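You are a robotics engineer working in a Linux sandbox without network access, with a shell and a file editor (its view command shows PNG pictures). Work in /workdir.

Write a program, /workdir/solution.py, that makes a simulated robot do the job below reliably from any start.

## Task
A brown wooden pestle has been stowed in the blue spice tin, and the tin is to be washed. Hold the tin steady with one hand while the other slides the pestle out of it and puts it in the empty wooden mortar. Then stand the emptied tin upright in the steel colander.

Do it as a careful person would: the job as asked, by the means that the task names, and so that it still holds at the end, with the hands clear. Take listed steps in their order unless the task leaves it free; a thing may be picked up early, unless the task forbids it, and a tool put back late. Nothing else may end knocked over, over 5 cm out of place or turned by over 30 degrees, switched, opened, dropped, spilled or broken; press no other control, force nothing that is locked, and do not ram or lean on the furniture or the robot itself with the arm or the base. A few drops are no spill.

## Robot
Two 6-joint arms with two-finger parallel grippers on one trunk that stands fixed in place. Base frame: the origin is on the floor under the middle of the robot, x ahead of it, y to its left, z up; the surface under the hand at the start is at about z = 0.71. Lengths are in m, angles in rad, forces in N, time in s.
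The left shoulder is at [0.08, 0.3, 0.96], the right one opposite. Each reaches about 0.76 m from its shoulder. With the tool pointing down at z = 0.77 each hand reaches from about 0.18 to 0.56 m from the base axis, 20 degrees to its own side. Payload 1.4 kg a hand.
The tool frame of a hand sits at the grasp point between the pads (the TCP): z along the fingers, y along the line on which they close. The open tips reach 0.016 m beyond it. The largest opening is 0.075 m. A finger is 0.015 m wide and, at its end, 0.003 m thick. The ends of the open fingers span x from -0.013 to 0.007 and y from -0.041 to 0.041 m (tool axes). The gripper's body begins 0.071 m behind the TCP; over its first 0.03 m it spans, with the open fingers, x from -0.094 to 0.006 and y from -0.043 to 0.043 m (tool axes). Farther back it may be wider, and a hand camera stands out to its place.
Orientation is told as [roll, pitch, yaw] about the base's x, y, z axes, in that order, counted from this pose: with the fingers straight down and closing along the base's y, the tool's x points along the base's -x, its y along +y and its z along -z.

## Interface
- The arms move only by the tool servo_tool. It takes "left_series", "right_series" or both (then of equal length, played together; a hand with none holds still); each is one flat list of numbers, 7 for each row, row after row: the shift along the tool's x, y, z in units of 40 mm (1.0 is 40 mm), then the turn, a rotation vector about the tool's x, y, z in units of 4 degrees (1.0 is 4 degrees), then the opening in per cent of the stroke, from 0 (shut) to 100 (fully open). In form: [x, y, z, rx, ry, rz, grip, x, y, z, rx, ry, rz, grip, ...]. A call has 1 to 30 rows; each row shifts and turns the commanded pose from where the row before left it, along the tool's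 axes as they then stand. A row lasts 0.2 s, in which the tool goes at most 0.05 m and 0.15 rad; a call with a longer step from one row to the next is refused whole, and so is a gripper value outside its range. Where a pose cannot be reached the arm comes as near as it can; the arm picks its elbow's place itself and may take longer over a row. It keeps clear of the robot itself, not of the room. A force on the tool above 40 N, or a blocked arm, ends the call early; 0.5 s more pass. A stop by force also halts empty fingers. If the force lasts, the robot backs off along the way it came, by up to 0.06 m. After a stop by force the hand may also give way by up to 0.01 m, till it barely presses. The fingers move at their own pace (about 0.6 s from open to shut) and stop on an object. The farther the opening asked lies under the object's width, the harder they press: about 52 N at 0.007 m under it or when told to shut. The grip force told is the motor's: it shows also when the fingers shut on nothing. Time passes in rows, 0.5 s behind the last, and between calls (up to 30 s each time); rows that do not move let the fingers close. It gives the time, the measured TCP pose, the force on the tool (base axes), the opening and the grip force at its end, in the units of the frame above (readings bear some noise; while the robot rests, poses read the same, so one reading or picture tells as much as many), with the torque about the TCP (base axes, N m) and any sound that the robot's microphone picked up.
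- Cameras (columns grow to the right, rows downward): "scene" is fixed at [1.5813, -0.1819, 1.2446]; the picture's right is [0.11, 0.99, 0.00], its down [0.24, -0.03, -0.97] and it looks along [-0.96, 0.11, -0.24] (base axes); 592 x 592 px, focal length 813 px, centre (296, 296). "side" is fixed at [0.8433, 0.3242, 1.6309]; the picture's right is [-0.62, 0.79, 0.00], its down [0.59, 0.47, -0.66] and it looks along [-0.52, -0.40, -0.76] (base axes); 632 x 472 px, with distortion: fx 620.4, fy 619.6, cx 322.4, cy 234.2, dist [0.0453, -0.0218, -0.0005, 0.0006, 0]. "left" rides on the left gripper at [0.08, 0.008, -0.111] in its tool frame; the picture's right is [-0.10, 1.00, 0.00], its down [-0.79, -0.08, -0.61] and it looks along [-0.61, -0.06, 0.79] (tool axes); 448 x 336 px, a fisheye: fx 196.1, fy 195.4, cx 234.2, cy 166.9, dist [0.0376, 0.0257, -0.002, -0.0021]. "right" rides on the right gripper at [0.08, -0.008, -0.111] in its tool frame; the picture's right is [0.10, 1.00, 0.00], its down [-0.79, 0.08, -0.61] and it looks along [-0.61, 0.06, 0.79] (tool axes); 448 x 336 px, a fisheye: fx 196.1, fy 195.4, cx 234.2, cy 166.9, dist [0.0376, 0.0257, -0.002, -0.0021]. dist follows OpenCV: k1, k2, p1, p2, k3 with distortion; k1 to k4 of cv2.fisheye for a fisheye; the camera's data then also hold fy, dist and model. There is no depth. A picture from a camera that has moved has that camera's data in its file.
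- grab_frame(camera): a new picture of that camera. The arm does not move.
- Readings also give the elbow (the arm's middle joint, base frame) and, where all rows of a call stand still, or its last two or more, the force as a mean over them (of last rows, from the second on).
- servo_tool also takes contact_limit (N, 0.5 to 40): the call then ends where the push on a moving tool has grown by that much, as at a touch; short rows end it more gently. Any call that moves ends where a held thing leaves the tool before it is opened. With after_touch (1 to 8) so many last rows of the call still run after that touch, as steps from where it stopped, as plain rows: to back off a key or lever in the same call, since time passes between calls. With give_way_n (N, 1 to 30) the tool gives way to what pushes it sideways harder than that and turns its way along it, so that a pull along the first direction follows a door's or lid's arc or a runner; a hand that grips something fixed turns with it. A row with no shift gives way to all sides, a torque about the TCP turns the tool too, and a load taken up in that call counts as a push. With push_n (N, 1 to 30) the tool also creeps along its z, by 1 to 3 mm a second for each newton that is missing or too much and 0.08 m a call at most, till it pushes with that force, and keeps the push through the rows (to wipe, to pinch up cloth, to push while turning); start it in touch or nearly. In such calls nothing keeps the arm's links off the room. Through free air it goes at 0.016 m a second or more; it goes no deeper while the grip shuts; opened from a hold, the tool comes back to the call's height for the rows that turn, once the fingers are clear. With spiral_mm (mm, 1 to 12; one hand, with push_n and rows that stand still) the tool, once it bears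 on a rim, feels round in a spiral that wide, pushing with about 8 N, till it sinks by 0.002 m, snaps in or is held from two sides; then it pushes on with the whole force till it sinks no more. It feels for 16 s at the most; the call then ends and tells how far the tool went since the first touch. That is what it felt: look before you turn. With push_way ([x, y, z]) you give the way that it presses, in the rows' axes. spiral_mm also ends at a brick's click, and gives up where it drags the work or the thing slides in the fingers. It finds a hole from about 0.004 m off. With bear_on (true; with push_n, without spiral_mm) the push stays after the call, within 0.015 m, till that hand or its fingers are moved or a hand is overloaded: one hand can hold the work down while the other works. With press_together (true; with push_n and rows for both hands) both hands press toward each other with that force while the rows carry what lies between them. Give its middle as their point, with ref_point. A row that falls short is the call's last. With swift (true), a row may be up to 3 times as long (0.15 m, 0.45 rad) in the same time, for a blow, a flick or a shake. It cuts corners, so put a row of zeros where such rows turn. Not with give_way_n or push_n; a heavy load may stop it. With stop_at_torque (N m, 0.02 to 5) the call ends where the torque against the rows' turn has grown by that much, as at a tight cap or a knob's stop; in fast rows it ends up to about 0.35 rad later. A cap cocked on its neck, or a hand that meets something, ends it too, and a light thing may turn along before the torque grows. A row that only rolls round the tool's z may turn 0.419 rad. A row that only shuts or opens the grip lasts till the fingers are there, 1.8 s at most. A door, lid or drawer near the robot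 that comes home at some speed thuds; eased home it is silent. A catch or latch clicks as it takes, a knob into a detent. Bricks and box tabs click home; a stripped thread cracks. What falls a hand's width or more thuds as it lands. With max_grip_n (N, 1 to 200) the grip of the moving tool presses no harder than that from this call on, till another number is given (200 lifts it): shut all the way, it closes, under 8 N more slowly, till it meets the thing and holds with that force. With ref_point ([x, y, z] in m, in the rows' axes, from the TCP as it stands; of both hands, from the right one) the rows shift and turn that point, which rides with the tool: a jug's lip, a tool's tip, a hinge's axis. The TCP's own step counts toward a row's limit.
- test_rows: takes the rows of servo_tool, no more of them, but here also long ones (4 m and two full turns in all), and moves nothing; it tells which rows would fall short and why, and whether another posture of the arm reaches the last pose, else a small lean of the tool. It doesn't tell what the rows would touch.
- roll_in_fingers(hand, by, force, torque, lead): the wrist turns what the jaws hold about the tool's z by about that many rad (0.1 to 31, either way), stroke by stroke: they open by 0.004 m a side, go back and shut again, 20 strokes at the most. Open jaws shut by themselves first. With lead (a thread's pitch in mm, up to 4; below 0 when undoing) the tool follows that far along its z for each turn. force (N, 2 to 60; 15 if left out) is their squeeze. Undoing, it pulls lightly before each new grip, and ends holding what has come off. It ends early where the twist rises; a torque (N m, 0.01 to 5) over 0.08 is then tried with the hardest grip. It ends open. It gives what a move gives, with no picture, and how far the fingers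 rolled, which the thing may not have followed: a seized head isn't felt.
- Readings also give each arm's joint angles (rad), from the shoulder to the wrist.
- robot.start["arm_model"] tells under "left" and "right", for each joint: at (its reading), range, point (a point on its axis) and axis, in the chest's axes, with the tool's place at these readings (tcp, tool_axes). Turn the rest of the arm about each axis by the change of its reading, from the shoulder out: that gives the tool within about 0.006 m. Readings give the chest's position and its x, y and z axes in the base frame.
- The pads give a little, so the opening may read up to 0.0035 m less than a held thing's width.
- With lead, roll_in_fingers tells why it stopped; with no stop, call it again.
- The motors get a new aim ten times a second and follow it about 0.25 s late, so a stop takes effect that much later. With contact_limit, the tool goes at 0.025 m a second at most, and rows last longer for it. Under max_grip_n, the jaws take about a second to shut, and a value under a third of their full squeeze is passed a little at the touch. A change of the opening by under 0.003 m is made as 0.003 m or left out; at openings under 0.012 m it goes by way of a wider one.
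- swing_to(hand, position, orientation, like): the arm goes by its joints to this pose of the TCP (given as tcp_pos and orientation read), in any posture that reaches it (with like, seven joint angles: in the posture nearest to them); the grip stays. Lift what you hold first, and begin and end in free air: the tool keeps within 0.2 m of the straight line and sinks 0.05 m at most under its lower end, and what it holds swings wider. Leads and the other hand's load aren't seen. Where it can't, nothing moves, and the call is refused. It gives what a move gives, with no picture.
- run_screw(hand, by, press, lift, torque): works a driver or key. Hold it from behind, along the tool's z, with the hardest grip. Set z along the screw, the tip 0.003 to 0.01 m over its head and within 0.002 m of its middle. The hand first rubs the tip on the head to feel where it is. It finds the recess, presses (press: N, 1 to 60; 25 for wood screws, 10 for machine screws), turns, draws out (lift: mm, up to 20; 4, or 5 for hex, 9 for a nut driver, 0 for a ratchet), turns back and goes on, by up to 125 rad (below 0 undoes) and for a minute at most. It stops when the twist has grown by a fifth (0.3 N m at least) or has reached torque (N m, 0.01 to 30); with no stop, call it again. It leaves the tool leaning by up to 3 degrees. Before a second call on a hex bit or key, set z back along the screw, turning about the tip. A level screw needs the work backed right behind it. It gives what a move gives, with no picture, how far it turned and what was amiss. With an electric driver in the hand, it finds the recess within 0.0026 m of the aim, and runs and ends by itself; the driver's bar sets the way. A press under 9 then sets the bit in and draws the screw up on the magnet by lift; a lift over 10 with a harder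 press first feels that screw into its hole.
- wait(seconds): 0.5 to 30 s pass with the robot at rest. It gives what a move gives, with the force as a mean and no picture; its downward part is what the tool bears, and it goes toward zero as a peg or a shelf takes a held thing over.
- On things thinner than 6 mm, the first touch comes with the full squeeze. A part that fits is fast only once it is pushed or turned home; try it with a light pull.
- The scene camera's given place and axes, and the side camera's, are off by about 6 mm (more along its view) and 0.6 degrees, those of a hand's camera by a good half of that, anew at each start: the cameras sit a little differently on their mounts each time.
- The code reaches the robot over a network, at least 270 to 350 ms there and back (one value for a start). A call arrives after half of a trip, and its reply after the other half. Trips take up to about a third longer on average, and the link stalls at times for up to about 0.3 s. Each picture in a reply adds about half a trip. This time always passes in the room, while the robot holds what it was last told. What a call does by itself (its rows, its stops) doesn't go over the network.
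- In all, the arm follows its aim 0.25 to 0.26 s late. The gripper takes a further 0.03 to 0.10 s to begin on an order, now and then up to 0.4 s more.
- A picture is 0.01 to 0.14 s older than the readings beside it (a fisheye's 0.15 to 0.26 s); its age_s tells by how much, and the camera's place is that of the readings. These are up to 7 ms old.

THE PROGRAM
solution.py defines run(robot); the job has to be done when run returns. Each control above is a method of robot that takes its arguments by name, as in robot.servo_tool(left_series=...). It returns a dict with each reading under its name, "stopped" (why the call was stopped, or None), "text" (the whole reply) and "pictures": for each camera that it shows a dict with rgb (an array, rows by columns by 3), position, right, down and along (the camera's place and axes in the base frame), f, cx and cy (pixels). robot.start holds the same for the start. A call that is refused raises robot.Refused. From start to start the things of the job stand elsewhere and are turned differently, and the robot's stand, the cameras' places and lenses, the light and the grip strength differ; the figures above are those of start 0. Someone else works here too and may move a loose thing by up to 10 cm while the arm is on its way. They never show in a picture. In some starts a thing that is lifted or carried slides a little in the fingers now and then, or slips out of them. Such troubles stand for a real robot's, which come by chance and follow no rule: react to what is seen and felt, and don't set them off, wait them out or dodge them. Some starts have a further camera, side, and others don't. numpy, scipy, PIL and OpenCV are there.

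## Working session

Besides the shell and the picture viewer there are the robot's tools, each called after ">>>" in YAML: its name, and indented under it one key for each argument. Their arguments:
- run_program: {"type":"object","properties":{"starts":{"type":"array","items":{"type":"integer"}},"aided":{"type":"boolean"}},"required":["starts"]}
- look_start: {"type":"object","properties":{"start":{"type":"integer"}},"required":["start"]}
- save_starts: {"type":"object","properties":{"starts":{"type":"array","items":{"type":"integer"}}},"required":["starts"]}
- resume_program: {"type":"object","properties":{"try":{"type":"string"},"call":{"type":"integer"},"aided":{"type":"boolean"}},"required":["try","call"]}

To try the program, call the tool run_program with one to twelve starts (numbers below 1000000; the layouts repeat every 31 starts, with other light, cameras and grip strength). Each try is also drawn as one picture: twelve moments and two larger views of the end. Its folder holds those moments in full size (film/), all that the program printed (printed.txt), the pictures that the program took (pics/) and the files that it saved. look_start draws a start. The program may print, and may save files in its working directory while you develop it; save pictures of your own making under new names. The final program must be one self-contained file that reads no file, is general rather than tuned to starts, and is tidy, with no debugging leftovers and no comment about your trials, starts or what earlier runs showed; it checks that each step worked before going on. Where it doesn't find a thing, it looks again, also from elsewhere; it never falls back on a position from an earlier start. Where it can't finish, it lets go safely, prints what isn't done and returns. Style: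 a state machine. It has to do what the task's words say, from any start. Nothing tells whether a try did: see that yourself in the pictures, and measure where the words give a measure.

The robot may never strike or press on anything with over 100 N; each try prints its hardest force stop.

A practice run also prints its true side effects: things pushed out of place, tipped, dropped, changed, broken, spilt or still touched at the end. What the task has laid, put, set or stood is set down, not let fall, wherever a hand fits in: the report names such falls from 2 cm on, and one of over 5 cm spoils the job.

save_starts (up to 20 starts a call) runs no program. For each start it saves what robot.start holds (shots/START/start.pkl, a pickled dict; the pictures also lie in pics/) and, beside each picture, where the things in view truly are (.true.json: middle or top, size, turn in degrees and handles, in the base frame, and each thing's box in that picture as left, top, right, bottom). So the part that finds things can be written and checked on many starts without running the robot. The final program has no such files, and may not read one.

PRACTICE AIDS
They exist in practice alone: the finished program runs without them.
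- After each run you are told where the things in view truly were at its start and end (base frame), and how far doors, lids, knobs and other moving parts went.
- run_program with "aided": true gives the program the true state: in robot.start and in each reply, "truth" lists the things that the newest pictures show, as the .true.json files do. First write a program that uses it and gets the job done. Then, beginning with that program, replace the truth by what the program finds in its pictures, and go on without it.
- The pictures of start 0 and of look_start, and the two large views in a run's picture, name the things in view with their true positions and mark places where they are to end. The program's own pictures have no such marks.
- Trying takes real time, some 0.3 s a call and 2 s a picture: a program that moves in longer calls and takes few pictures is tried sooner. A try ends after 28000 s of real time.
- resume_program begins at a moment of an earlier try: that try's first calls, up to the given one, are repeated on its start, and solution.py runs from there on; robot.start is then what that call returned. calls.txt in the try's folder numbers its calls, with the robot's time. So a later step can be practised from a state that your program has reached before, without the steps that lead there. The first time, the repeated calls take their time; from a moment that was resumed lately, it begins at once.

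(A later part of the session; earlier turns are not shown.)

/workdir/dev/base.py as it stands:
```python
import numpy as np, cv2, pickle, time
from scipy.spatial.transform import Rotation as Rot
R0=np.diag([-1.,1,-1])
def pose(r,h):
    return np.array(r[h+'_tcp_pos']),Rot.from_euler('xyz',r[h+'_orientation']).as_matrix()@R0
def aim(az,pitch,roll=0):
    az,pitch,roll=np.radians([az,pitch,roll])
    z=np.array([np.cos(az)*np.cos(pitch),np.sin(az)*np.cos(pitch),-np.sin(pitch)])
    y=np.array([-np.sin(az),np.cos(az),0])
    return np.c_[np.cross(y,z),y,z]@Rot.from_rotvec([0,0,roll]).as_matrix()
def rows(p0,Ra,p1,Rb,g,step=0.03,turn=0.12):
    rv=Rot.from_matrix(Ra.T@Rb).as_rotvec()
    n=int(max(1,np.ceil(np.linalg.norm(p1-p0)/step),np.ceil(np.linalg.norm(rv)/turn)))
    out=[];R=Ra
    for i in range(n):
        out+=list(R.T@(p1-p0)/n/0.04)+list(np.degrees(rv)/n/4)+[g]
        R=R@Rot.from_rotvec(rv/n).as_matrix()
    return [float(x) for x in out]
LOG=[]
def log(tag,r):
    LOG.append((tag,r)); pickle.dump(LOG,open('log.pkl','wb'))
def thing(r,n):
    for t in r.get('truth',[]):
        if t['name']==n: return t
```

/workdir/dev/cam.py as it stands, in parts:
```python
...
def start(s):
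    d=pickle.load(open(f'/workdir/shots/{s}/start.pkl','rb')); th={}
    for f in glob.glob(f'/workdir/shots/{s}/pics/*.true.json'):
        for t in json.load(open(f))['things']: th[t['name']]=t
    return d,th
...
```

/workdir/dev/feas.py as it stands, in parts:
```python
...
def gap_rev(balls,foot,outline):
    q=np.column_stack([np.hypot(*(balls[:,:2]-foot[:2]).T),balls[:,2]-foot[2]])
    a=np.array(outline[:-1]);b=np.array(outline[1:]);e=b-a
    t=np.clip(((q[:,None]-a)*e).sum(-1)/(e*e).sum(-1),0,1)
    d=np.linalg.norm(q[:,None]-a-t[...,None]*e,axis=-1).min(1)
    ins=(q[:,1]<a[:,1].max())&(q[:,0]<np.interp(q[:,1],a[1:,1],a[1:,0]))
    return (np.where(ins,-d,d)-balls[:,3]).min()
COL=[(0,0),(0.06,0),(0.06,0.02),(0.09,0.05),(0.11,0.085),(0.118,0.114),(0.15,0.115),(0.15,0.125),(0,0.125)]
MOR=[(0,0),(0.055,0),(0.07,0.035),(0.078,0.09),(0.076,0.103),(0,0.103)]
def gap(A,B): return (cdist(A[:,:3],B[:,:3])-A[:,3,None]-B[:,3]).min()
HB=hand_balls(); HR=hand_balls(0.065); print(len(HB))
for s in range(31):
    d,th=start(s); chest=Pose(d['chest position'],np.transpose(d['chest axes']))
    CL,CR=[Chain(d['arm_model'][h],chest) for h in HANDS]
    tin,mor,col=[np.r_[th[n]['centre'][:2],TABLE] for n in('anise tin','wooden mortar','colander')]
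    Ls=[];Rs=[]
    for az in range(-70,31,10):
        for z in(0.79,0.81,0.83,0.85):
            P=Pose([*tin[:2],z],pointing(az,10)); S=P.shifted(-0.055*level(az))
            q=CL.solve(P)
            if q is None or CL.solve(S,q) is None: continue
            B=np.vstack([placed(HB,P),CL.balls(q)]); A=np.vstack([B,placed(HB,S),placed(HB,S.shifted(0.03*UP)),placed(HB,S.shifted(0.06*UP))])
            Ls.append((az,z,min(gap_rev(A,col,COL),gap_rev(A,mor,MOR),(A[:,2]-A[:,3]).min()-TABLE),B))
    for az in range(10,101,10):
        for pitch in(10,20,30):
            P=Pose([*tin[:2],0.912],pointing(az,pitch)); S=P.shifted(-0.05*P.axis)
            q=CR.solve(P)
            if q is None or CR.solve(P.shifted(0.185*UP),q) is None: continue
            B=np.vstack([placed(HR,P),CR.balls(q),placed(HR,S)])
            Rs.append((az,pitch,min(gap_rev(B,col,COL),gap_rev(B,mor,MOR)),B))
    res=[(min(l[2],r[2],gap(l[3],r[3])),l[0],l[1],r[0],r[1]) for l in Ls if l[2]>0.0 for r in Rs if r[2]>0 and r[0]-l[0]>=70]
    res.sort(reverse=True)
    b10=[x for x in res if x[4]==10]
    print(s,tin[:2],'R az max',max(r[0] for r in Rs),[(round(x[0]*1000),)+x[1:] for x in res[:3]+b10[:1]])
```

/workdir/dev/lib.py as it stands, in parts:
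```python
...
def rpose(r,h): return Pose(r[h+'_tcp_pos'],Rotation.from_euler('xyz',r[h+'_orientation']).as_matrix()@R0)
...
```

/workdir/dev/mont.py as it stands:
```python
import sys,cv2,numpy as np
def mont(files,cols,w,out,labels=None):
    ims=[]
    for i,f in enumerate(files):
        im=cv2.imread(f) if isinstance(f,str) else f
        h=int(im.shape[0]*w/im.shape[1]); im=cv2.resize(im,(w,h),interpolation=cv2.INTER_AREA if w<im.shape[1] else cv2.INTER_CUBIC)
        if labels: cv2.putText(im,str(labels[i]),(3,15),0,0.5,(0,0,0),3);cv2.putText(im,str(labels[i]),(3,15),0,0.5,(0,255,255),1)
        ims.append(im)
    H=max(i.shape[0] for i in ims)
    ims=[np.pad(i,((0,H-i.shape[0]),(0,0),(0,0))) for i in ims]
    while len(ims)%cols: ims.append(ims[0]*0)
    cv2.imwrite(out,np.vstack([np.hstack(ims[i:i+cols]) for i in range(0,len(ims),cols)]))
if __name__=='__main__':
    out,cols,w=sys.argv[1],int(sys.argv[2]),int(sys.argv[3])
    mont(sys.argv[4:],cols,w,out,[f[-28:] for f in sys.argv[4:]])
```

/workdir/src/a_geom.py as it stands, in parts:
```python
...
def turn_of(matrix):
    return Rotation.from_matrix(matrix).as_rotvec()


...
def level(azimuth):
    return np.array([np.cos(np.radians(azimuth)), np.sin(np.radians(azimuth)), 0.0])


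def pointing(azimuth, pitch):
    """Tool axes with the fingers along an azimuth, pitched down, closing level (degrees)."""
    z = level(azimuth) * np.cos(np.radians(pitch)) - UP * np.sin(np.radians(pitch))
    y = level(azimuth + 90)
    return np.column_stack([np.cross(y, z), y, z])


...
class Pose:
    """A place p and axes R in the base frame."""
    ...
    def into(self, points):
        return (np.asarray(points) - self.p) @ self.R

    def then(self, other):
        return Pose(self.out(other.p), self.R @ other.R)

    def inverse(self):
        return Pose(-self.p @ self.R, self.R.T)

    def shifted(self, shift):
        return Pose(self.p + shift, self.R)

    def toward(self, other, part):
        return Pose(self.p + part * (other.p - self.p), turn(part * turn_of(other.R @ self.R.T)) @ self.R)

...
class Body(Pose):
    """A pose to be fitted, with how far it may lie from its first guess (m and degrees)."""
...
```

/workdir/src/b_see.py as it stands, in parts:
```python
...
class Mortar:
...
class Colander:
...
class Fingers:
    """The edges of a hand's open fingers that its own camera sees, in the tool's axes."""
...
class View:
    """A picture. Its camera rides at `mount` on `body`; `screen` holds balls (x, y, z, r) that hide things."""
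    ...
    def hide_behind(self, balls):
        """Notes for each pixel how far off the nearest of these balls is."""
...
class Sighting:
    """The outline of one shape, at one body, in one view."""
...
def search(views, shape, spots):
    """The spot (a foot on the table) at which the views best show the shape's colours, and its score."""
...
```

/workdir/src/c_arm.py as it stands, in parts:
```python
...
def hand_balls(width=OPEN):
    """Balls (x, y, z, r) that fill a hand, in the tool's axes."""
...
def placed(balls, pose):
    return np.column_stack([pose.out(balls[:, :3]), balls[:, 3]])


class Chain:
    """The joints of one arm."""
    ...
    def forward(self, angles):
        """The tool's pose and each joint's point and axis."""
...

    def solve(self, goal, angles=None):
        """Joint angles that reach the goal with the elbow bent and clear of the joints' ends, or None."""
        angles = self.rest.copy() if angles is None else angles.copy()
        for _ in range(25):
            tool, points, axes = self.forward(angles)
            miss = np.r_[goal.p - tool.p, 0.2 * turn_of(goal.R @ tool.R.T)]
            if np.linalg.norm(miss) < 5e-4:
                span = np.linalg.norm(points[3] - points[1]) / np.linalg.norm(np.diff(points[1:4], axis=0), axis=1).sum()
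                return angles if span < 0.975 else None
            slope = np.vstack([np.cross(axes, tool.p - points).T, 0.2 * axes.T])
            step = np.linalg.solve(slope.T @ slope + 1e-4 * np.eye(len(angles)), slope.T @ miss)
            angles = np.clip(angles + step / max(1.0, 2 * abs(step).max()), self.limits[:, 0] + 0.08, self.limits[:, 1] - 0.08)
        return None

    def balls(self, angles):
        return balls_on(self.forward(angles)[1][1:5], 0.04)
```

```bash
cd /workdir/dev; python3 - <<'E'
s=open('feas.py').read()
head=s[:s.index('for s in range(31)')]
open('feas2.py','w').write(head+'''
for s in range(31):
    d,th=start(s); chest=Pose(d['chest position'],np.transpose(d['chest axes']))
    CL,CR=[Chain(d['arm_model'][h],chest) for h in HANDS]
    tin,mor,col=[np.r_[th[n]['centre'][:2],TABLE] for n in('anise tin','wooden mortar','colander')]
    Ls=[];Rs=[]
    for az in range(-70,31,10):
        for z in(0.80,0.81,0.82,0.83,0.85):
            P=Pose([*tin[:2],z],pointing(az,14)).shifted(-0.006*level(az)); S=P.shifted(-0.05*level(az))
            q=CL.solve(P)
            if q is None or CL.solve(S,q) is None: continue
            B=np.vstack([placed(HB,P),CL.balls(q)]); A=np.vstack([B,placed(HB,S),placed(HB,S.shifted(0.03*UP)),placed(HB,S.shifted(0.06*UP))])
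            Ls.append((az,z,min(gap_rev(A,col,COL),gap_rev(A,mor,MOR),(A[:,2]-A[:,3]).min()-TABLE),B))
    for az in range(10,101,10):
        for pitch in(20,25,30,35,40,45):
            P=Pose([*tin[:2],0.918],pointing(az,pitch)); S=P.shifted(-0.05*P.axis)
            q=CR.solve(P)
            if q is None: continue
            B=np.vstack([placed(HR,P),CR.balls(q),placed(HR,S)])
            Rs.append((az,pitch,min(gap_rev(B,col,COL),gap_rev(B,mor,MOR)),B))
    res=[(min(l[2],r[2],gap(l[3],r[3])),l[0],l[1],r[0],r[1],round(l[2]*1000)) for l in Ls if l[2]>0.0 for r in Rs if r[2]>0 and r[0]-l[0]>=40]
    res.sort(reverse=True)
    b10=[x for x in res if x[3]-x[1]>=70]
    print(s,tin[:2],[(round(x[0]*1000),)+x[1:] for x in res[:2]+b10[:1]])
''')
E
python3 feas2.py
```

```text
177
0 [ 0.54  -0.045] [(16, 20, 0.8, 60, 35, 17), (16, 10, 0.8, 50, 35, 17), (10, 20, 0.8, 90, 35, 17)]
1 [0.674 0.   ] [(14, 0, 0.8, 40, 30, 17), (14, -20, 0.8, 20, 30, 15), (10, -20, 0.8, 50, 25, 15)]
2 [ 0.59  -0.062] [(16, -30, 0.8, 10, 35, 17), (16, 20, 0.8, 60, 35, 17), (10, -20, 0.8, 50, 35, 17)]
3 [ 0.662 -0.05 ] [(16, 0, 0.8, 40, 35, 17), (16, 10, 0.8, 50, 35, 17), (10, -10, 0.8, 60, 30, 10)]
4 [0.56 0.  ] [(16, 0, 0.8, 40, 35, 17), (16, 20, 0.8, 60, 35, 17), (10, 0, 0.8, 70, 35, 17)]
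5 [0.63 0.  ] [(16, 20, 0.8, 60, 35, 17), (16, 0, 0.8, 40, 35, 17), (10, 0, 0.8, 70, 30, 17)]
6 [ 0.54  -0.093] [(16, -20, 0.8, 20, 35, 17), (16, -30, 0.8, 10, 35, 17), (10, -20, 0.8, 50, 35, 17)]
7 [0.636 0.   ] [(16, -30, 0.8, 10, 35, 17), (16, -10, 0.8, 30, 35, 17), (11, -70, 0.8, 70, 25, 11)]
8 [ 0.64  -0.108] [(10, 0, 0.8, 70, 30, 10), (10, 0, 0.8, 60, 40, 10), (10, 0, 0.8, 70, 30, 10)]
9 [0.676 0.   ] [(14, 0, 0.8, 40, 30, 17), (14, -10, 0.8, 30, 30, 17), (10, -20, 0.8, 50, 25, 11)]
10 [0.554 0.   ] [(14, 0, 0.8, 50, 45, 14), (14, 0, 0.8, 50, 40, 14), (10, 0, 0.8, 70, 35, 14)]
11 [ 0.54  -0.024] [(15, 30, 0.8, 70, 45, 17), (14, 30, 0.8, 80, 40, 17), (10, 20, 0.8, 90, 35, 11)]
12 [0.609 0.   ] [(16, -20, 0.8, 20, 35, 17), (16, 30, 0.8, 70, 35, 17), (15, -70, 0.8, 80, 25, 17)]
13 [0.591 0.   ] [(16, -10, 0.8, 30, 35, 17), (16, 0, 0.8, 40, 35, 17), (10, 0, 0.8, 70, 35, 17)]
14 [0.507 0.   ] [(16, 20, 0.8, 60, 35, 17), (16, 0, 0.8, 40, 35, 17), (10, 0, 0.8, 70, 35, 17)]
15 [0.453 0.05 ] [(16, 20, 0.8, 60, 35, 17), (16, 20, 0.8, 60, 40, 17), (10, 30, 0.8, 100, 35, 17)]
16 [ 0.64  -0.153] [(-3, -20, 0.83, 20, 45, 0), (-4, -20, 0.83, 30, 45, 0), (-5, -20, 0.83, 50, 45, 0)]
17 [0.501 0.   ] [(16, 10, 0.8, 50, 35, 17), (16, 0, 0.8, 40, 35, 17), (10, 0, 0.8, 70, 35, 17)]
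18 [ 0.59  -0.045] [(16, -30, 0.8, 10, 35, 17), (16, 20, 0.8, 60, 35, 17), (15, -70, 0.8, 80, 25, 16)]
19 [0.476 0.   ] [(16, 10, 0.8, 50, 35, 17), (16, 0, 0.8, 40, 35, 17), (10, 0, 0.8, 70, 35, 17)]
20 [0.6 0. ] [(16, -30, 0.8, 10, 35, 17), (16, 20, 0.8, 60, 35, 17), (10, -20, 0.8, 50, 35, 17)]
21 [ 0.64  -0.159] [(16, -30, 0.8, 10, 35, 17), (16, -30, 0.8, 10, 40, 17), (10, -30, 0.8, 40, 35, 17)]
22 [ 0.64  -0.085] [(16, -30, 0.8, 10, 35, 17), (16, -10, 0.8, 30, 35, 17), (10, -20, 0.8, 50, 35, 17)]
23 [ 0.59  -0.018] [(16, 20, 0.8, 60, 35, 17), (16, 0, 0.8, 40, 35, 17), (10, 0, 0.8, 70, 35, 17)]
24 [0.596 0.   ] [(16, -30, 0.8, 10, 35, 17), (16, 20, 0.8, 60, 35, 17), (10, -20, 0.8, 50, 35, 17)]
25 [0.519 0.05 ] [(16, 20, 0.8, 60, 35, 17), (16, -20, 0.8, 20, 35, 17), (15, -60, 0.8, 90, 25, 16)]
26 [ 0.59  -0.067] [(16, -30, 0.8, 10, 35, 17), (16, 20, 0.8, 60, 35, 17), (10, -20, 0.8, 50, 35, 17)]
27 [ 0.574 -0.05 ] [(16, -30, 0.8, 10, 35, 17), (16, 20, 0.8, 60, 35, 17), (10, -20, 0.8, 50, 35, 17)]
28 [ 0.59  -0.095] [(16, -10, 0.8, 30, 35, 17), (16, -20, 0.8, 20, 35, 17), (10, -20, 0.8, 50, 35, 17)]
29 [ 0.59  -0.073] [(16, -30, 0.8, 10, 35, 17), (16, -10, 0.8, 30, 35, 17), (10, -20, 0.8, 50, 35, 17)]
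30 [ 0.59  -0.015] [(16, -30, 0.8, 10, 35, 17), (16, 20, 0.8, 60, 35, 17), (10, -20, 0.8, 50, 35, 17)]
```

```bash
cd /workdir/dev; cat > lag.py <<'E'
from lib import *
from base import aim
L=pickle.load(open('../runs/003_start0/log.pkl','rb'))
d=L[0][1]; chest=Pose(d['chest position'],np.transpose(d['chest axes']))
C=Chain(d['arm_model']['left'],chest)
R=aim(-15,20); dd=R[:,2]; P=np.array([0.54,-0.045,0.85])
cm=[Pose([0.40,0.28,1.02],aim(-10,60))]*3+[Pose(P-0.1*dd+[0,0,.1],R)]+[Pose(P-0.07*dd+0.002*k*R[:,1],R) for k in(0,1,2,3,4,5,4,3,2,1,0)]
q=None
for c,(t,r) in zip(cm,L[1:]):
    q=C.solve(c,q); m=np.array(r['left_joint angles'])[C.used]
    f=C.forward(m)[0]
    print((q*1000).round(),((m-q)*1000).round(),((f.p-rpose(r,'left').p)*1000).round(1),'truth' in r and len(r['truth']))
E
python3 lag.py
```

```text
[  41.  -44. 1750.  916. 1504. -116.] [ -6.  13. -10.   9.   6.   6.] [0.1 0.1 0.1] 13
[  41.  -44. 1750.  916. 1504. -116.] [ -6.  13. -10.   9.   6.   6.] [ 0.1  0.3 -0. ] 13
[  41.  -44. 1750.  916. 1504. -116.] [ -4.  13. -10.   9.   6.   6.] [ 0.1 -0.4 -0. ] 13
[ 844.  240. 1997. -256. 2113.  221.] [ -6.  -6.   3.  13. -12.   9.] [-0.5 -0.1  0.1] 13
[ 805.  565. 2051. -643. 2078.  204.] [ 5. -6. -4.  9.  6.  7.] [-0.3 -0.2 -0.2] 13
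[ 801.  562. 2056. -646. 2074.  202.] [ 5. -3. -9.  9.  8.  9.] [ 0.3  0.5 -0.2] 13
[ 797.  560. 2061. -650. 2070.  200.] [ 4. -1. -8.  9.  7.  9.] [-0.   0.5 -0.6] 13
[ 792.  557. 2066. -653. 2066.  198.] [ 6.  2. -8. 11.  7.  8.] [-0.1 -0.1 -0.3] 13
[ 788.  555. 2071. -657. 2062.  196.] [  4.   4. -10.  13.   6.   8.] [-0.2  0.6 -0.5] 13
[ 784.  552. 2076. -660. 2058.  194.] [  3.   7. -10.  12.   5.   8.] [-0.3  0.2 -0.5] 13
[ 788.  555. 2071. -657. 2062.  196.] [ 1.  2. -5.  9.  3.  6.] [0.2 0.1 0.5] 13
[ 792.  557. 2066. -653. 2066.  198.] [-1.  2. -0.  5. -1.  4.] [-0.2 -0.2 -0.4] 13
[ 797.  560. 2061. -650. 2070.  200.] [-3. -1.  4.  2. -5.  2.] [-0.1 -0.4  0. ] 13
[ 801.  562. 2056. -647. 2074.  202.] [-5. -3.  9. -1. -8.  0.] [-0.2 -0.3 -0.2] 13
[ 805.  565. 2051. -643. 2078.  204.] [-4. -6.  7. -3. -8.  0.] [-0.4 -0.  -0.4] 13
```

```bash
cd /workdir; cat > src/d_hand.py <<'E'


# ---------------------------------------------------------------- moving

class Trouble(Exception):
    """A step did not work."""


class Hand:
    """One arm: what it reads, where it truly is, and how it is moved."""
    PLAY = np.array([0.0048, 0.008, 0.0085, 0.007, 0.007, 0.005])  # how far friction lets a joint trail its aim

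    def __init__(self, robot, name):
        self.robot, self.name = robot, name
        chest = Pose(robot.start["chest position"], np.transpose(robot.start["chest axes"]))
        self.chain = Chain(robot.start["arm_model"][name], chest)
        self.error = Pose(np.zeros(3))  # true pose against read pose, as last seen
        self.trail = np.zeros(6)
        self.opening = OPEN
        self.mount = None
        self.read(robot.start)

    def read(self, reply):
        name = self.name
        axes = Rotation.from_euler("xyz", reply[name + "_orientation"]).as_matrix() @ np.diag([-1.0, 1.0, -1.0])
        self.reading = Pose(reply[name + "_tcp_pos"], axes)
        self.angles = np.array(reply[name + "_joint angles"])[self.chain.used]
        self.width = reply[name + "_grip_width"]
        self.squeeze = reply[name + "_grasp_force"]
        self.force = np.array(reply.get(name + "_mean force", reply[name + "_wrist_force"]))

    @property
    def pose(self):
        return Pose(self.reading.p + self.error.p, self.error.R @ self.reading.R)

    @pose.setter
    def pose(self, seen):
        self.error = Pose(seen.p - self.reading.p, seen.R @ self.reading.R.T)

    def balls(self):
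        return np.vstack([self.chain.balls(self.angles), placed(hand_balls(self.width), self.pose)])

    def send(self, rows, **options):
        reply = self.robot.servo_tool(**{self.name + "_series": [float(v) for row in rows for v in row]}, **options)
        self.read(reply)
        return reply["stopped"]

    def grip(self, opening, **options):
        self.opening = opening
        return self.send([[0, 0, 0, 0, 0, 0, 100 * opening / OPEN]] * 2, **options)

    def move(self, goals, pace=0.03, **options):
        """Goes straight from goal to goal by `pace` (m) a row. Returns why it was stopped, or None."""
        poses, last = [], self.pose
        for goal in goals:
            size = max(np.linalg.norm(goal.p - last.p), 0.28 * np.linalg.norm(turn_of(goal.R @ last.R.T)))
            count = int(size / pace) + 1
            poses += [last.toward(goal, (i + 1) / count) for i in range(count)]
            last = goal
        while poses:
            stopped = self.follow(poses[:28], options)
            if stopped:
                return stopped
            poses = poses[28:]
        return None

    def follow(self, poses, options):
        """One call along the poses, each joint being led by as much as it is going to trail."""
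        start, trail = self.angles, self.trail.copy()
        angles = moved = start
        aim, rows = self.chain.forward(start + trail)[0], []
        read, modelled = self.reading, self.chain.forward(start)[0]
        path = []
        for pose in poses:
            wanted = Pose(pose.p - self.error.p + modelled.p - read.p, modelled.R @ read.R.T @ self.error.R.T @ pose.R)
            angles = self.chain.solve(wanted, angles, margin=0.0)
            if angles is None:
                raise Trouble(f"the {self.name} hand cannot reach {np.round(pose.p, 2)}")
            path.append(angles)
        for i, angles in enumerate(path):
            change = path[min(i + 1, len(path) - 1)] - moved
            going = abs(change) > 0.0015
            trail = np.where(going, np.sign(change) * self.PLAY, trail)
            moved = np.where(going, angles, moved)
            step = aim.inverse().then(self.chain.forward(moved + trail)[0])
            parts = int(max(np.linalg.norm(step.p) / 0.048, np.linalg.norm(turn_of(step.R)) / 0.145)) + 1
            for part in range(parts):
                piece = Pose(np.zeros(3)).toward(step, part / parts).inverse().then(Pose(np.zeros(3)).toward(step, (part + 1) / parts))
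                rows.append([*(piece.p / 0.04), *(np.degrees(turn_of(piece.R)) / 4), 100 * self.opening / OPEN])
            aim = aim.then(step)
        stopped = None
        while rows and not stopped:
            stopped, rows = self.send(rows[:30], **options), rows[30:]
        self.trail = trail * (not stopped)
        return stopped
E
python3 - <<'E'
s=open('src/c_arm.py').read()
s=s.replace("def solve(self, goal, angles=None):","def solve(self, goal, angles=None, margin=1.0):")
s=s.replace("if np.linalg.norm(miss) < 5e-4:","if np.linalg.norm(miss) < 1e-4:")
s=s.replace("return angles if span < 0.975 else None","return angles if span < 1 - 0.02 * margin else None")
s=s.replace("self.limits[:, 0] + 0.08, self.limits[:, 1] - 0.08)","self.limits[:, 0] + 0.1 * margin, self.limits[:, 1] - 0.1 * margin)")
open('src/c_arm.py','w').write(s)
E
cat > src/e_world.py <<'E'


# ---------------------------------------------------------------- looking

def camera_pose(picture):
    axes = np.column_stack([picture["right"], picture["down"], picture["along"]])
    return Pose(picture["position"], Rotation.from_matrix(axes).as_matrix())


def table_spots():
    x, y = np.meshgrid(np.arange(0.25, 0.9, 0.01), np.arange(-0.6, 0.6, 0.01))
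    return np.column_stack([x.ravel(), y.ravel(), np.full(x.size, TABLE)])


class Eyes:
    """The cameras. They keep the hands' true poses up to date."""

    def __init__(self, robot, hands):
        self.robot, self.hands = robot, hands
        self.fixed = {name: Body(camera_pose(picture), 0.006, 0.5)
                      for name, picture in robot.start["pictures"].items() if name not in hands}
        self.all = [*self.fixed, *hands]
        self.fingers = {name: [] for name in hands}

    def take(self, name):
        return self.robot.grab_frame(camera=name)["pictures"][name]

    def learn_mount(self, hand, picture):
        """Finds where the hand's camera sits from where it sees the open fingers."""
        hand.mount = hand.mount or Body(hand.reading.inverse().then(camera_pose(picture)), 0.003, 0.4)
        self.fingers[hand.name].append(Sighting(View(picture, hand.mount, Pose(np.zeros(3))), Fingers(), Body(Pose(np.zeros(3)), 0, 0)))
        fit(self.fingers[hand.name], 0.006)

    def view(self, name, picture=None):
        picture = picture or self.take(name)
        if name in self.hands:
            hand = self.hands[name]
            view = View(picture, Body(hand.pose, 0.005, 2.0), hand.mount)
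        else:
            view = View(picture, self.fixed[name], Pose(np.zeros(3)))
        view.name = name
        view.hide_behind(np.vstack([hand.balls() for hand in self.hands.values()]))
        return view

    def believe(self, views):
        for view in views:
            if view.name in self.hands:
                self.hands[view.name].pose = view.body
E
cat > dev/build.sh <<'E'
#!/bin/bash
cd /workdir; cat src/[a-y]_*.py "$@" > solution.py
E
chmod +x dev/build.sh
cat > dev/x1.py <<'E'

import pickle
LOG=[]
class Spy:
    def __init__(s,r): s.r=r; s.start=r.start; s.Refused=r.Refused; s.truth=r.start.get('truth'); LOG.append(('start',{},r.start))
    def __getattr__(s,n):
        f=getattr(s.r,n)
        def g(**k):
            r=f(**k); LOG.append((n,k,r)); s.truth=r.get('truth',s.truth); return r
        return g
    def true(s,n):
        for t in s.truth or []:
            if n in t['name'] and 'lid' not in t['name']: return t['centre'],t['tilt']
def mm(v): return np.round(np.asarray(v)*1000,1)
def dg(R): return np.round(np.degrees(turn_of(R)),1)
def run(robot):
    robot=Spy(robot)
    try: exp(robot)
    finally: pickle.dump(LOG,open('log.pkl','wb'))
def exp(robot):
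    H={h:Hand(robot,h) for h in HANDS}; L,Rr=H['left'],H['right']; E=Eyes(robot,H)
    for h in HANDS: E.learn_mount(H[h],robot.start['pictures'][h])
    V=[E.view(n,robot.start['pictures'][n]) for n in E.all]
    B={};S=[]
    for sh in(Tin(),Mortar(),Colander()):
        B[sh.name]=Body(Pose(search(V,sh,table_spots())[0]),[.03,.03,0],0); S+=[Sighting(v,sh,B[sh.name]) for v in V]
    fit(S,0.02); E.believe(V)
    for n in E.fixed: E.fixed[n]=Body(E.fixed[n],0.0005,0.03)
    print({k:b.p.round(4) for k,b in B.items()},robot.true('tin'))
    def look(h):
        V=[E.view(h.name)]; S=[Sighting(V[0],sh,Body(B[sh.name],[.002,.002,0] if sh.name!='tin' else 0,0)) for sh in(Tin(),Mortar(),Colander())]
        fit(S,0.015); E.believe(V)
        print('  look',mm(h.error.p),dg(h.error.R),[(round(s.support),s.count) for s in S],'tin in tool',mm(h.pose.into(np.r_[B['tin'].p[:2],h.pose.p[2]])),robot.true('tin'),robot.true('pestle'))
    def go(h,G,pace=0.03,**k):
        st=h.move(G,pace,**k); print('go',mm((h.pose.p-G[-1].p)@G[-1].R),dg(G[-1].R.T@h.pose.R),h.force,st)
    tin=B['tin'].p
    az=10; G=Pose([*tin[:2],0.805],pointing(az,14)).shifted(-0.004*level(az)); d=level(az)
    go(L,[Pose([0.36,0.22,1.02],pointing(-10,50)),G.shifted(-0.06*d+0.15*UP)]); look(L)
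    go(L,[G.shifted(-0.06*d+0.04*UP)]); look(L)
    for back in(0.06,0.06,0.045,0.045,0.025,0.0):
        go(L,[G.shifted(-back*d)],0.008); look(L)
    print(L.grip(0,max_grip_n=15),L.width,L.squeeze); look(L); print(robot.wait(seconds=1)['left_grip_width'])
    for n in E.fixed: E.take(n)
    L.grip(OPEN); robot.wait(seconds=0.5)
    go(L,[G.shifted(-0.06*d)],0.008); look(L)
    go(L,[G.shifted(-0.06*d+0.17*UP)])
    # probe of the finger's sloping edge with the pestle's top
    az=-32; d=level(az); P=Pose([*tin[:2],0.938-0.036],pointing(az,90)).shifted(0.043*level(az+90))
    go(L,[P.shifted(-0.11*d+0.07*UP),P.shifted(-0.11*d)]); look(L)
    for k in np.arange(0.10,0.02,-0.005):
        go(L,[P.shifted(-k*d)],0.005); 
        print('   pestle top in tool',mm(L.pose.into([*tin[:2],0.938])),robot.true('pestle'))
        t=robot.true('pestle')
        if t and t[1]>=2: break
    for n in E.all: E.take(n)
E
dev/build.sh dev/x1.py
```

```text
(no output)
```

>>> run_program:
  starts: [19]
  aided: true

```text
start 19: the program ran to its end; ended at 56 s after 42 calls; force stops 0; side effects: pestle is still touched; picture: runs/005_start19/film.png
truly, at the start (base frame, m): anise tin middle [0.476, 0.0, 0.79], turned -90.0 degrees; wooden pestle middle [0.476, 0.0, 0.826], turned -90.0 degrees; wooden mortar middle [0.508, -0.176, 0.761], turned 17.0 degrees; colander middle [0.436, 0.23, 0.772], turned -90.0 degrees; tin lid middle [0.356, -0.4, 0.72], turned -90.0 degrees; bottle cap middle [0.71, -0.342, 0.902], turned -90.0 degrees; jar lid middle [0.701, -0.242, 0.785], turned -20.0 degrees; fish sauce bottle middle [0.71, -0.342, 0.81], turned -90.0 degrees; sugar jar middle [0.7, -0.242, 0.746], turned -20.0 degrees; jar lid middle [0.705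, -0.153, 0.785], turned -80.0 degrees; salt jar middle [0.705, -0.152, 0.746], turned -80.0 degrees; wind guard middle [0.45, -0.715, 0.809], turned -90.0 degrees; clay pot middle [0.445, -0.735, 0.844], turned -115.0 degrees
truly, at the end (base frame, m): anise tin middle [0.476, 0.0, 0.79], turned -93.0 degrees; wooden pestle middle [0.483, -0.004, 0.827], turned -93.0 degrees; wooden mortar middle [0.508, -0.176, 0.761], turned 17.0 degrees; colander middle [0.436, 0.23, 0.772], turned -90.0 degrees; tin lid middle [0.356, -0.4, 0.72], turned -90.0 degrees; bottle cap middle [0.71, -0.342, 0.902], turned -90.0 degrees; jar lid middle [0.701, -0.242, 0.785], turned -20.0 degrees; fish sauce bottle middle [0.71, -0.342, 0.81], turned -90.0 degrees; sugar jar middle [0.7, -0.242, 0.746], turned -20.0 degrees; jar lid middle [0.705, -0.153, 0.785], turned -80.0 degrees; salt jar middle [0.705, -0.152, 0.746], turned -80.0 degrees; wind guard middle [0.45, -0.715, 0.809], turned -90.0 degrees; clay pot middle [0.445, -0.735, 0.844], turned -115.0 degrees
look [  7.    3.1 -14.7] [2.8 1.2 2.1] [(59, 100), (40, 55), (3, 44)] tin in tool [-12.1  -3.8  52.3] ([0.476, 0.0, 0.79], 0) ([0.476, 0.0, 0.826], 0)
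go [-0.3 -0.1  2.9] [-0.2 -0.5 -0.7] [-3.7  2.4  2.5] None
  look [  5.6   1.3 -15.5] [2.9 0.9 1.5] [(66, 100), (30, 45), (3, 38)] tin in tool [-6.3  1.7 27.1] ([0.476, 0.0, 0.79], 0) ([0.476, 0.0, 0.826], 0)
go [-0.  -0.5 -2. ] [0.4 0.1 0.3] [-1.3  1.7  0.6] None
  look [  8.7   3.8 -17. ] [ 2.5  1.  -0.7] [(64, 76), (27, 39), (3, 33)] tin in tool [-0.6 -1.3  2.4] ([0.476, 0.0, 0.79], 0) ([0.476, 0.0, 0.826], 0)
None 0.0706 16.2
  look [  8.3   3.5 -16.8] [ 2.4  0.6 -0.9] [(54, 69), (27, 38), (2, 33)] tin in tool [-0.6 -0.8  2.6] ([0.476, 0.0, 0.79], 0) ([0.476, 0.0, 0.826], 0)
0.0706
go [ 5.3  2.2 -0.9] [0.2 0.1 0.6] [ 2.6 -2.5 -3.6] None
  look [ 10.9   5.  -14.3] [2.9 1.6 1.2] [(72, 100), (43, 60), (12, 46)] tin in tool [-16.4  -5.2  61.1] ([0.475, 0.0, 0.79], 0) ([0.475, 0.0, 0.826], 0)
go [-1.2  2.7 -0.7] [-0.3  0.3 -0. ] [ 0.9  2.5 -2.4] None
go [-3.4 -1.5  4.6] [ 0.3  0.  -0.1] [ 6.3 -4.4  1.9] None
  look [ 2.   3.4 -9.3] [2.  3.1 1.1] [(60, 100), (6, 43), (38, 39)] tin in tool [-113.3  -35.7   -0.5] ([0.475, 0.0, 0.79], 0) ([0.475, 0.0, 0.826], 0)
go [ 1.2 -0.8 -7.9] [-0.  -0.6  0.1] [-6.2  2.6 -2.3] None
   pestle top in tool [-101.6  -42.   -27.1] ([0.475, 0.0, 0.826], 0)
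go [ 0.2  0.9 -1.1] [-0.6 -0.2 -0.1] [-9.8  5.3 -1.6] None
   pestle top in tool [-95.3 -43.6 -35. ] ([0.475, 0.0, 0.826], 0)
go [-1.7 -2.2  1.1] [ 0.8  0.1 -0.1] [-9.9  5.3 -2.4] None
   pestle top in tool [-88.2 -41.4 -36.7] ([0.475, 0.0, 0.826], 0)
go [-0.2  1.7 -1.3] [-0.6  0.  -0.1] [-9.8  5.4 -2.5] None
   pestle top in tool [-84.7 -44.4 -35.2] ([0.475, 0.0, 0.826], 0)
go [ 1.2 -1.4  1.4] [ 0.4 -0.   0.1] [-10.8   7.1  -3.3] None
   pestle top in tool [-81.2 -41.7 -37.1] ([0.475, 0.0, 0.826], 0)
go [ 0.   2.3 -0.5] [-0.3 -0.1 -0.1] [-8.2  4.9 -2.3] None
   pestle top in tool [-75.  -45.2 -35.6] ([0.475, 0.0, 0.826], 0)
go [-0.1 -2.7 -0.5] [ 0.4 -0.1 -0.1] [-6.7  4.8 -2.2] None
   pestle top in tool [-69.9 -40.6 -35.1] ([0.475, 0.0, 0.826], 0)
go [-0.3  1.9  0.3] [-0.3 -0.1 -0.2] [-6.2  4.  -2.3] None
   pestle top in tool [-64.7 -44.9 -36.5] ([0.475, 0.0, 0.826], 0)
go [-0.6 -2.1 -0.8] [0.2 0.1 0.1] [-10.3   6.3  -3. ] None
   pestle top in tool [-59.4 -40.9 -35.1] ([0.477, -0.001, 0.826], 1)
go [-9.3  2.2 -0.6] [-0.2 -2.2  0.1] [-11.4   7.7  -4.1] None
   pestle top in tool [-47.1 -45.  -33.8] ([0.482, -0.004, 0.827], 5)
```

```bash
cd /workdir; head -14 runs/005_start19/printed.txt; ls runs/005_start19/pics/*.png | tail -14; python3 dev/mont.py dev/m1.png 3 560 $(ls runs/005_start19/pics/*.png | tail -9 | head -3) $(ls runs/005_start19/pics/*.png | tail -4|head -3)
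```

```text
{'tin': array([ 0.4762, -0.005 ,  0.71  ]), 'mortar': array([ 0.5082, -0.1793,  0.71  ]), 'colander': array([0.4365, 0.2228, 0.71  ])} ([0.476, 0.0, 0.79], 0)
go [0.5 0.4 0.2] [-0.  -0.1 -0.1] [-2.2  7.9  0.4] None
  look [17.3  3.4 -6.7] [2.6 4.7 0.8] [(29, 29), (21, 52), (18, 24)] tin in tool [-12.2  -8.4  44.1] ([0.476, 0.0, 0.79], 0) ([0.476, 0.0, 0.826], 0)
go [-2.6 -0.5 -0.8] [0.  0.1 0.1] [-1.3  1.4  4.4] None
  look [ 13.6   3.8 -12.6] [3.7 1.4 0.8] [(56, 83), (38, 51), (8, 43)] tin in tool [-12.6  -0.4  66.6] ([0.476, 0.0, 0.79], 0) ([0.476, 0.0, 0.826], 0)
go [ 1.5 -0.6  0.5] [ 0.2 -0.1 -0.1] [-2.5  3.1  2.1] None
  look [ 10.    2.9 -12.6] [3.6 0.5 0.9] [(63, 100), (51, 68), (12, 45)] tin in tool [-15.2   1.   65.9] ([0.476, 0.0, 0.79], 0) ([0.476, 0.0, 0.826], 0)
go [4.9 2.3 0.8] [-0.1  0.3  0.6] [ 0.8 -1.8 -5.3] None
  look [  9.    2.8 -14.3] [2.7 1.7 1.4] [(75, 100), (44, 68), (6, 46)] tin in tool [-17.6  -2.9  62.9] ([0.476, 0.0, 0.79], 0) ([0.476, 0.0, 0.826], 0)
go [-7.4 -3.1 -1.1] [ 0.1 -0.3 -0.8] [-2.9  2.4  2.5] None
  look [ 10.5   2.8 -14.8] [2.7 2.5 0.8] [(75, 100), (36, 54), (11, 41)] tin in tool [-11.7   3.8  45.2] ([0.476, 0.0, 0.79], 0) ([0.476, 0.0, 0.826], 0)
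go [ 2.3  1.7 -0.8] [-0.2  0.3  0.5] [-0.3  0.7  1.8] None
  look [  7.    3.1 -14.7] [2.8 1.2 2.1] [(59, 100), (40, 55), (3, 44)] tin in tool [-12.1  -3.8  52.3] ([0.476, 0.0, 0.79], 0) ([0.476, 0.0, 0.826], 0)
go [-0.3 -0.1  2.9] [-0.2 -0.5 -0.7] [-3.7  2.4  2.5] None
runs/005_start19/pics/010_left.png
runs/005_start19/pics/012_left.png
runs/005_start19/pics/015_left.png
runs/005_start19/pics/017_left.png
runs/005_start19/pics/019_left.png
runs/005_start19/pics/022_left.png
runs/005_start19/pics/024_scene.png
runs/005_start19/pics/025_side.png
runs/005_start19/pics/030_left.png
runs/005_start19/pics/034_left.png
runs/005_start19/pics/047_scene.png
runs/005_start19/pics/048_side.png
runs/005_start19/pics/049_left.png
runs/005_start19/pics/050_right.png
```

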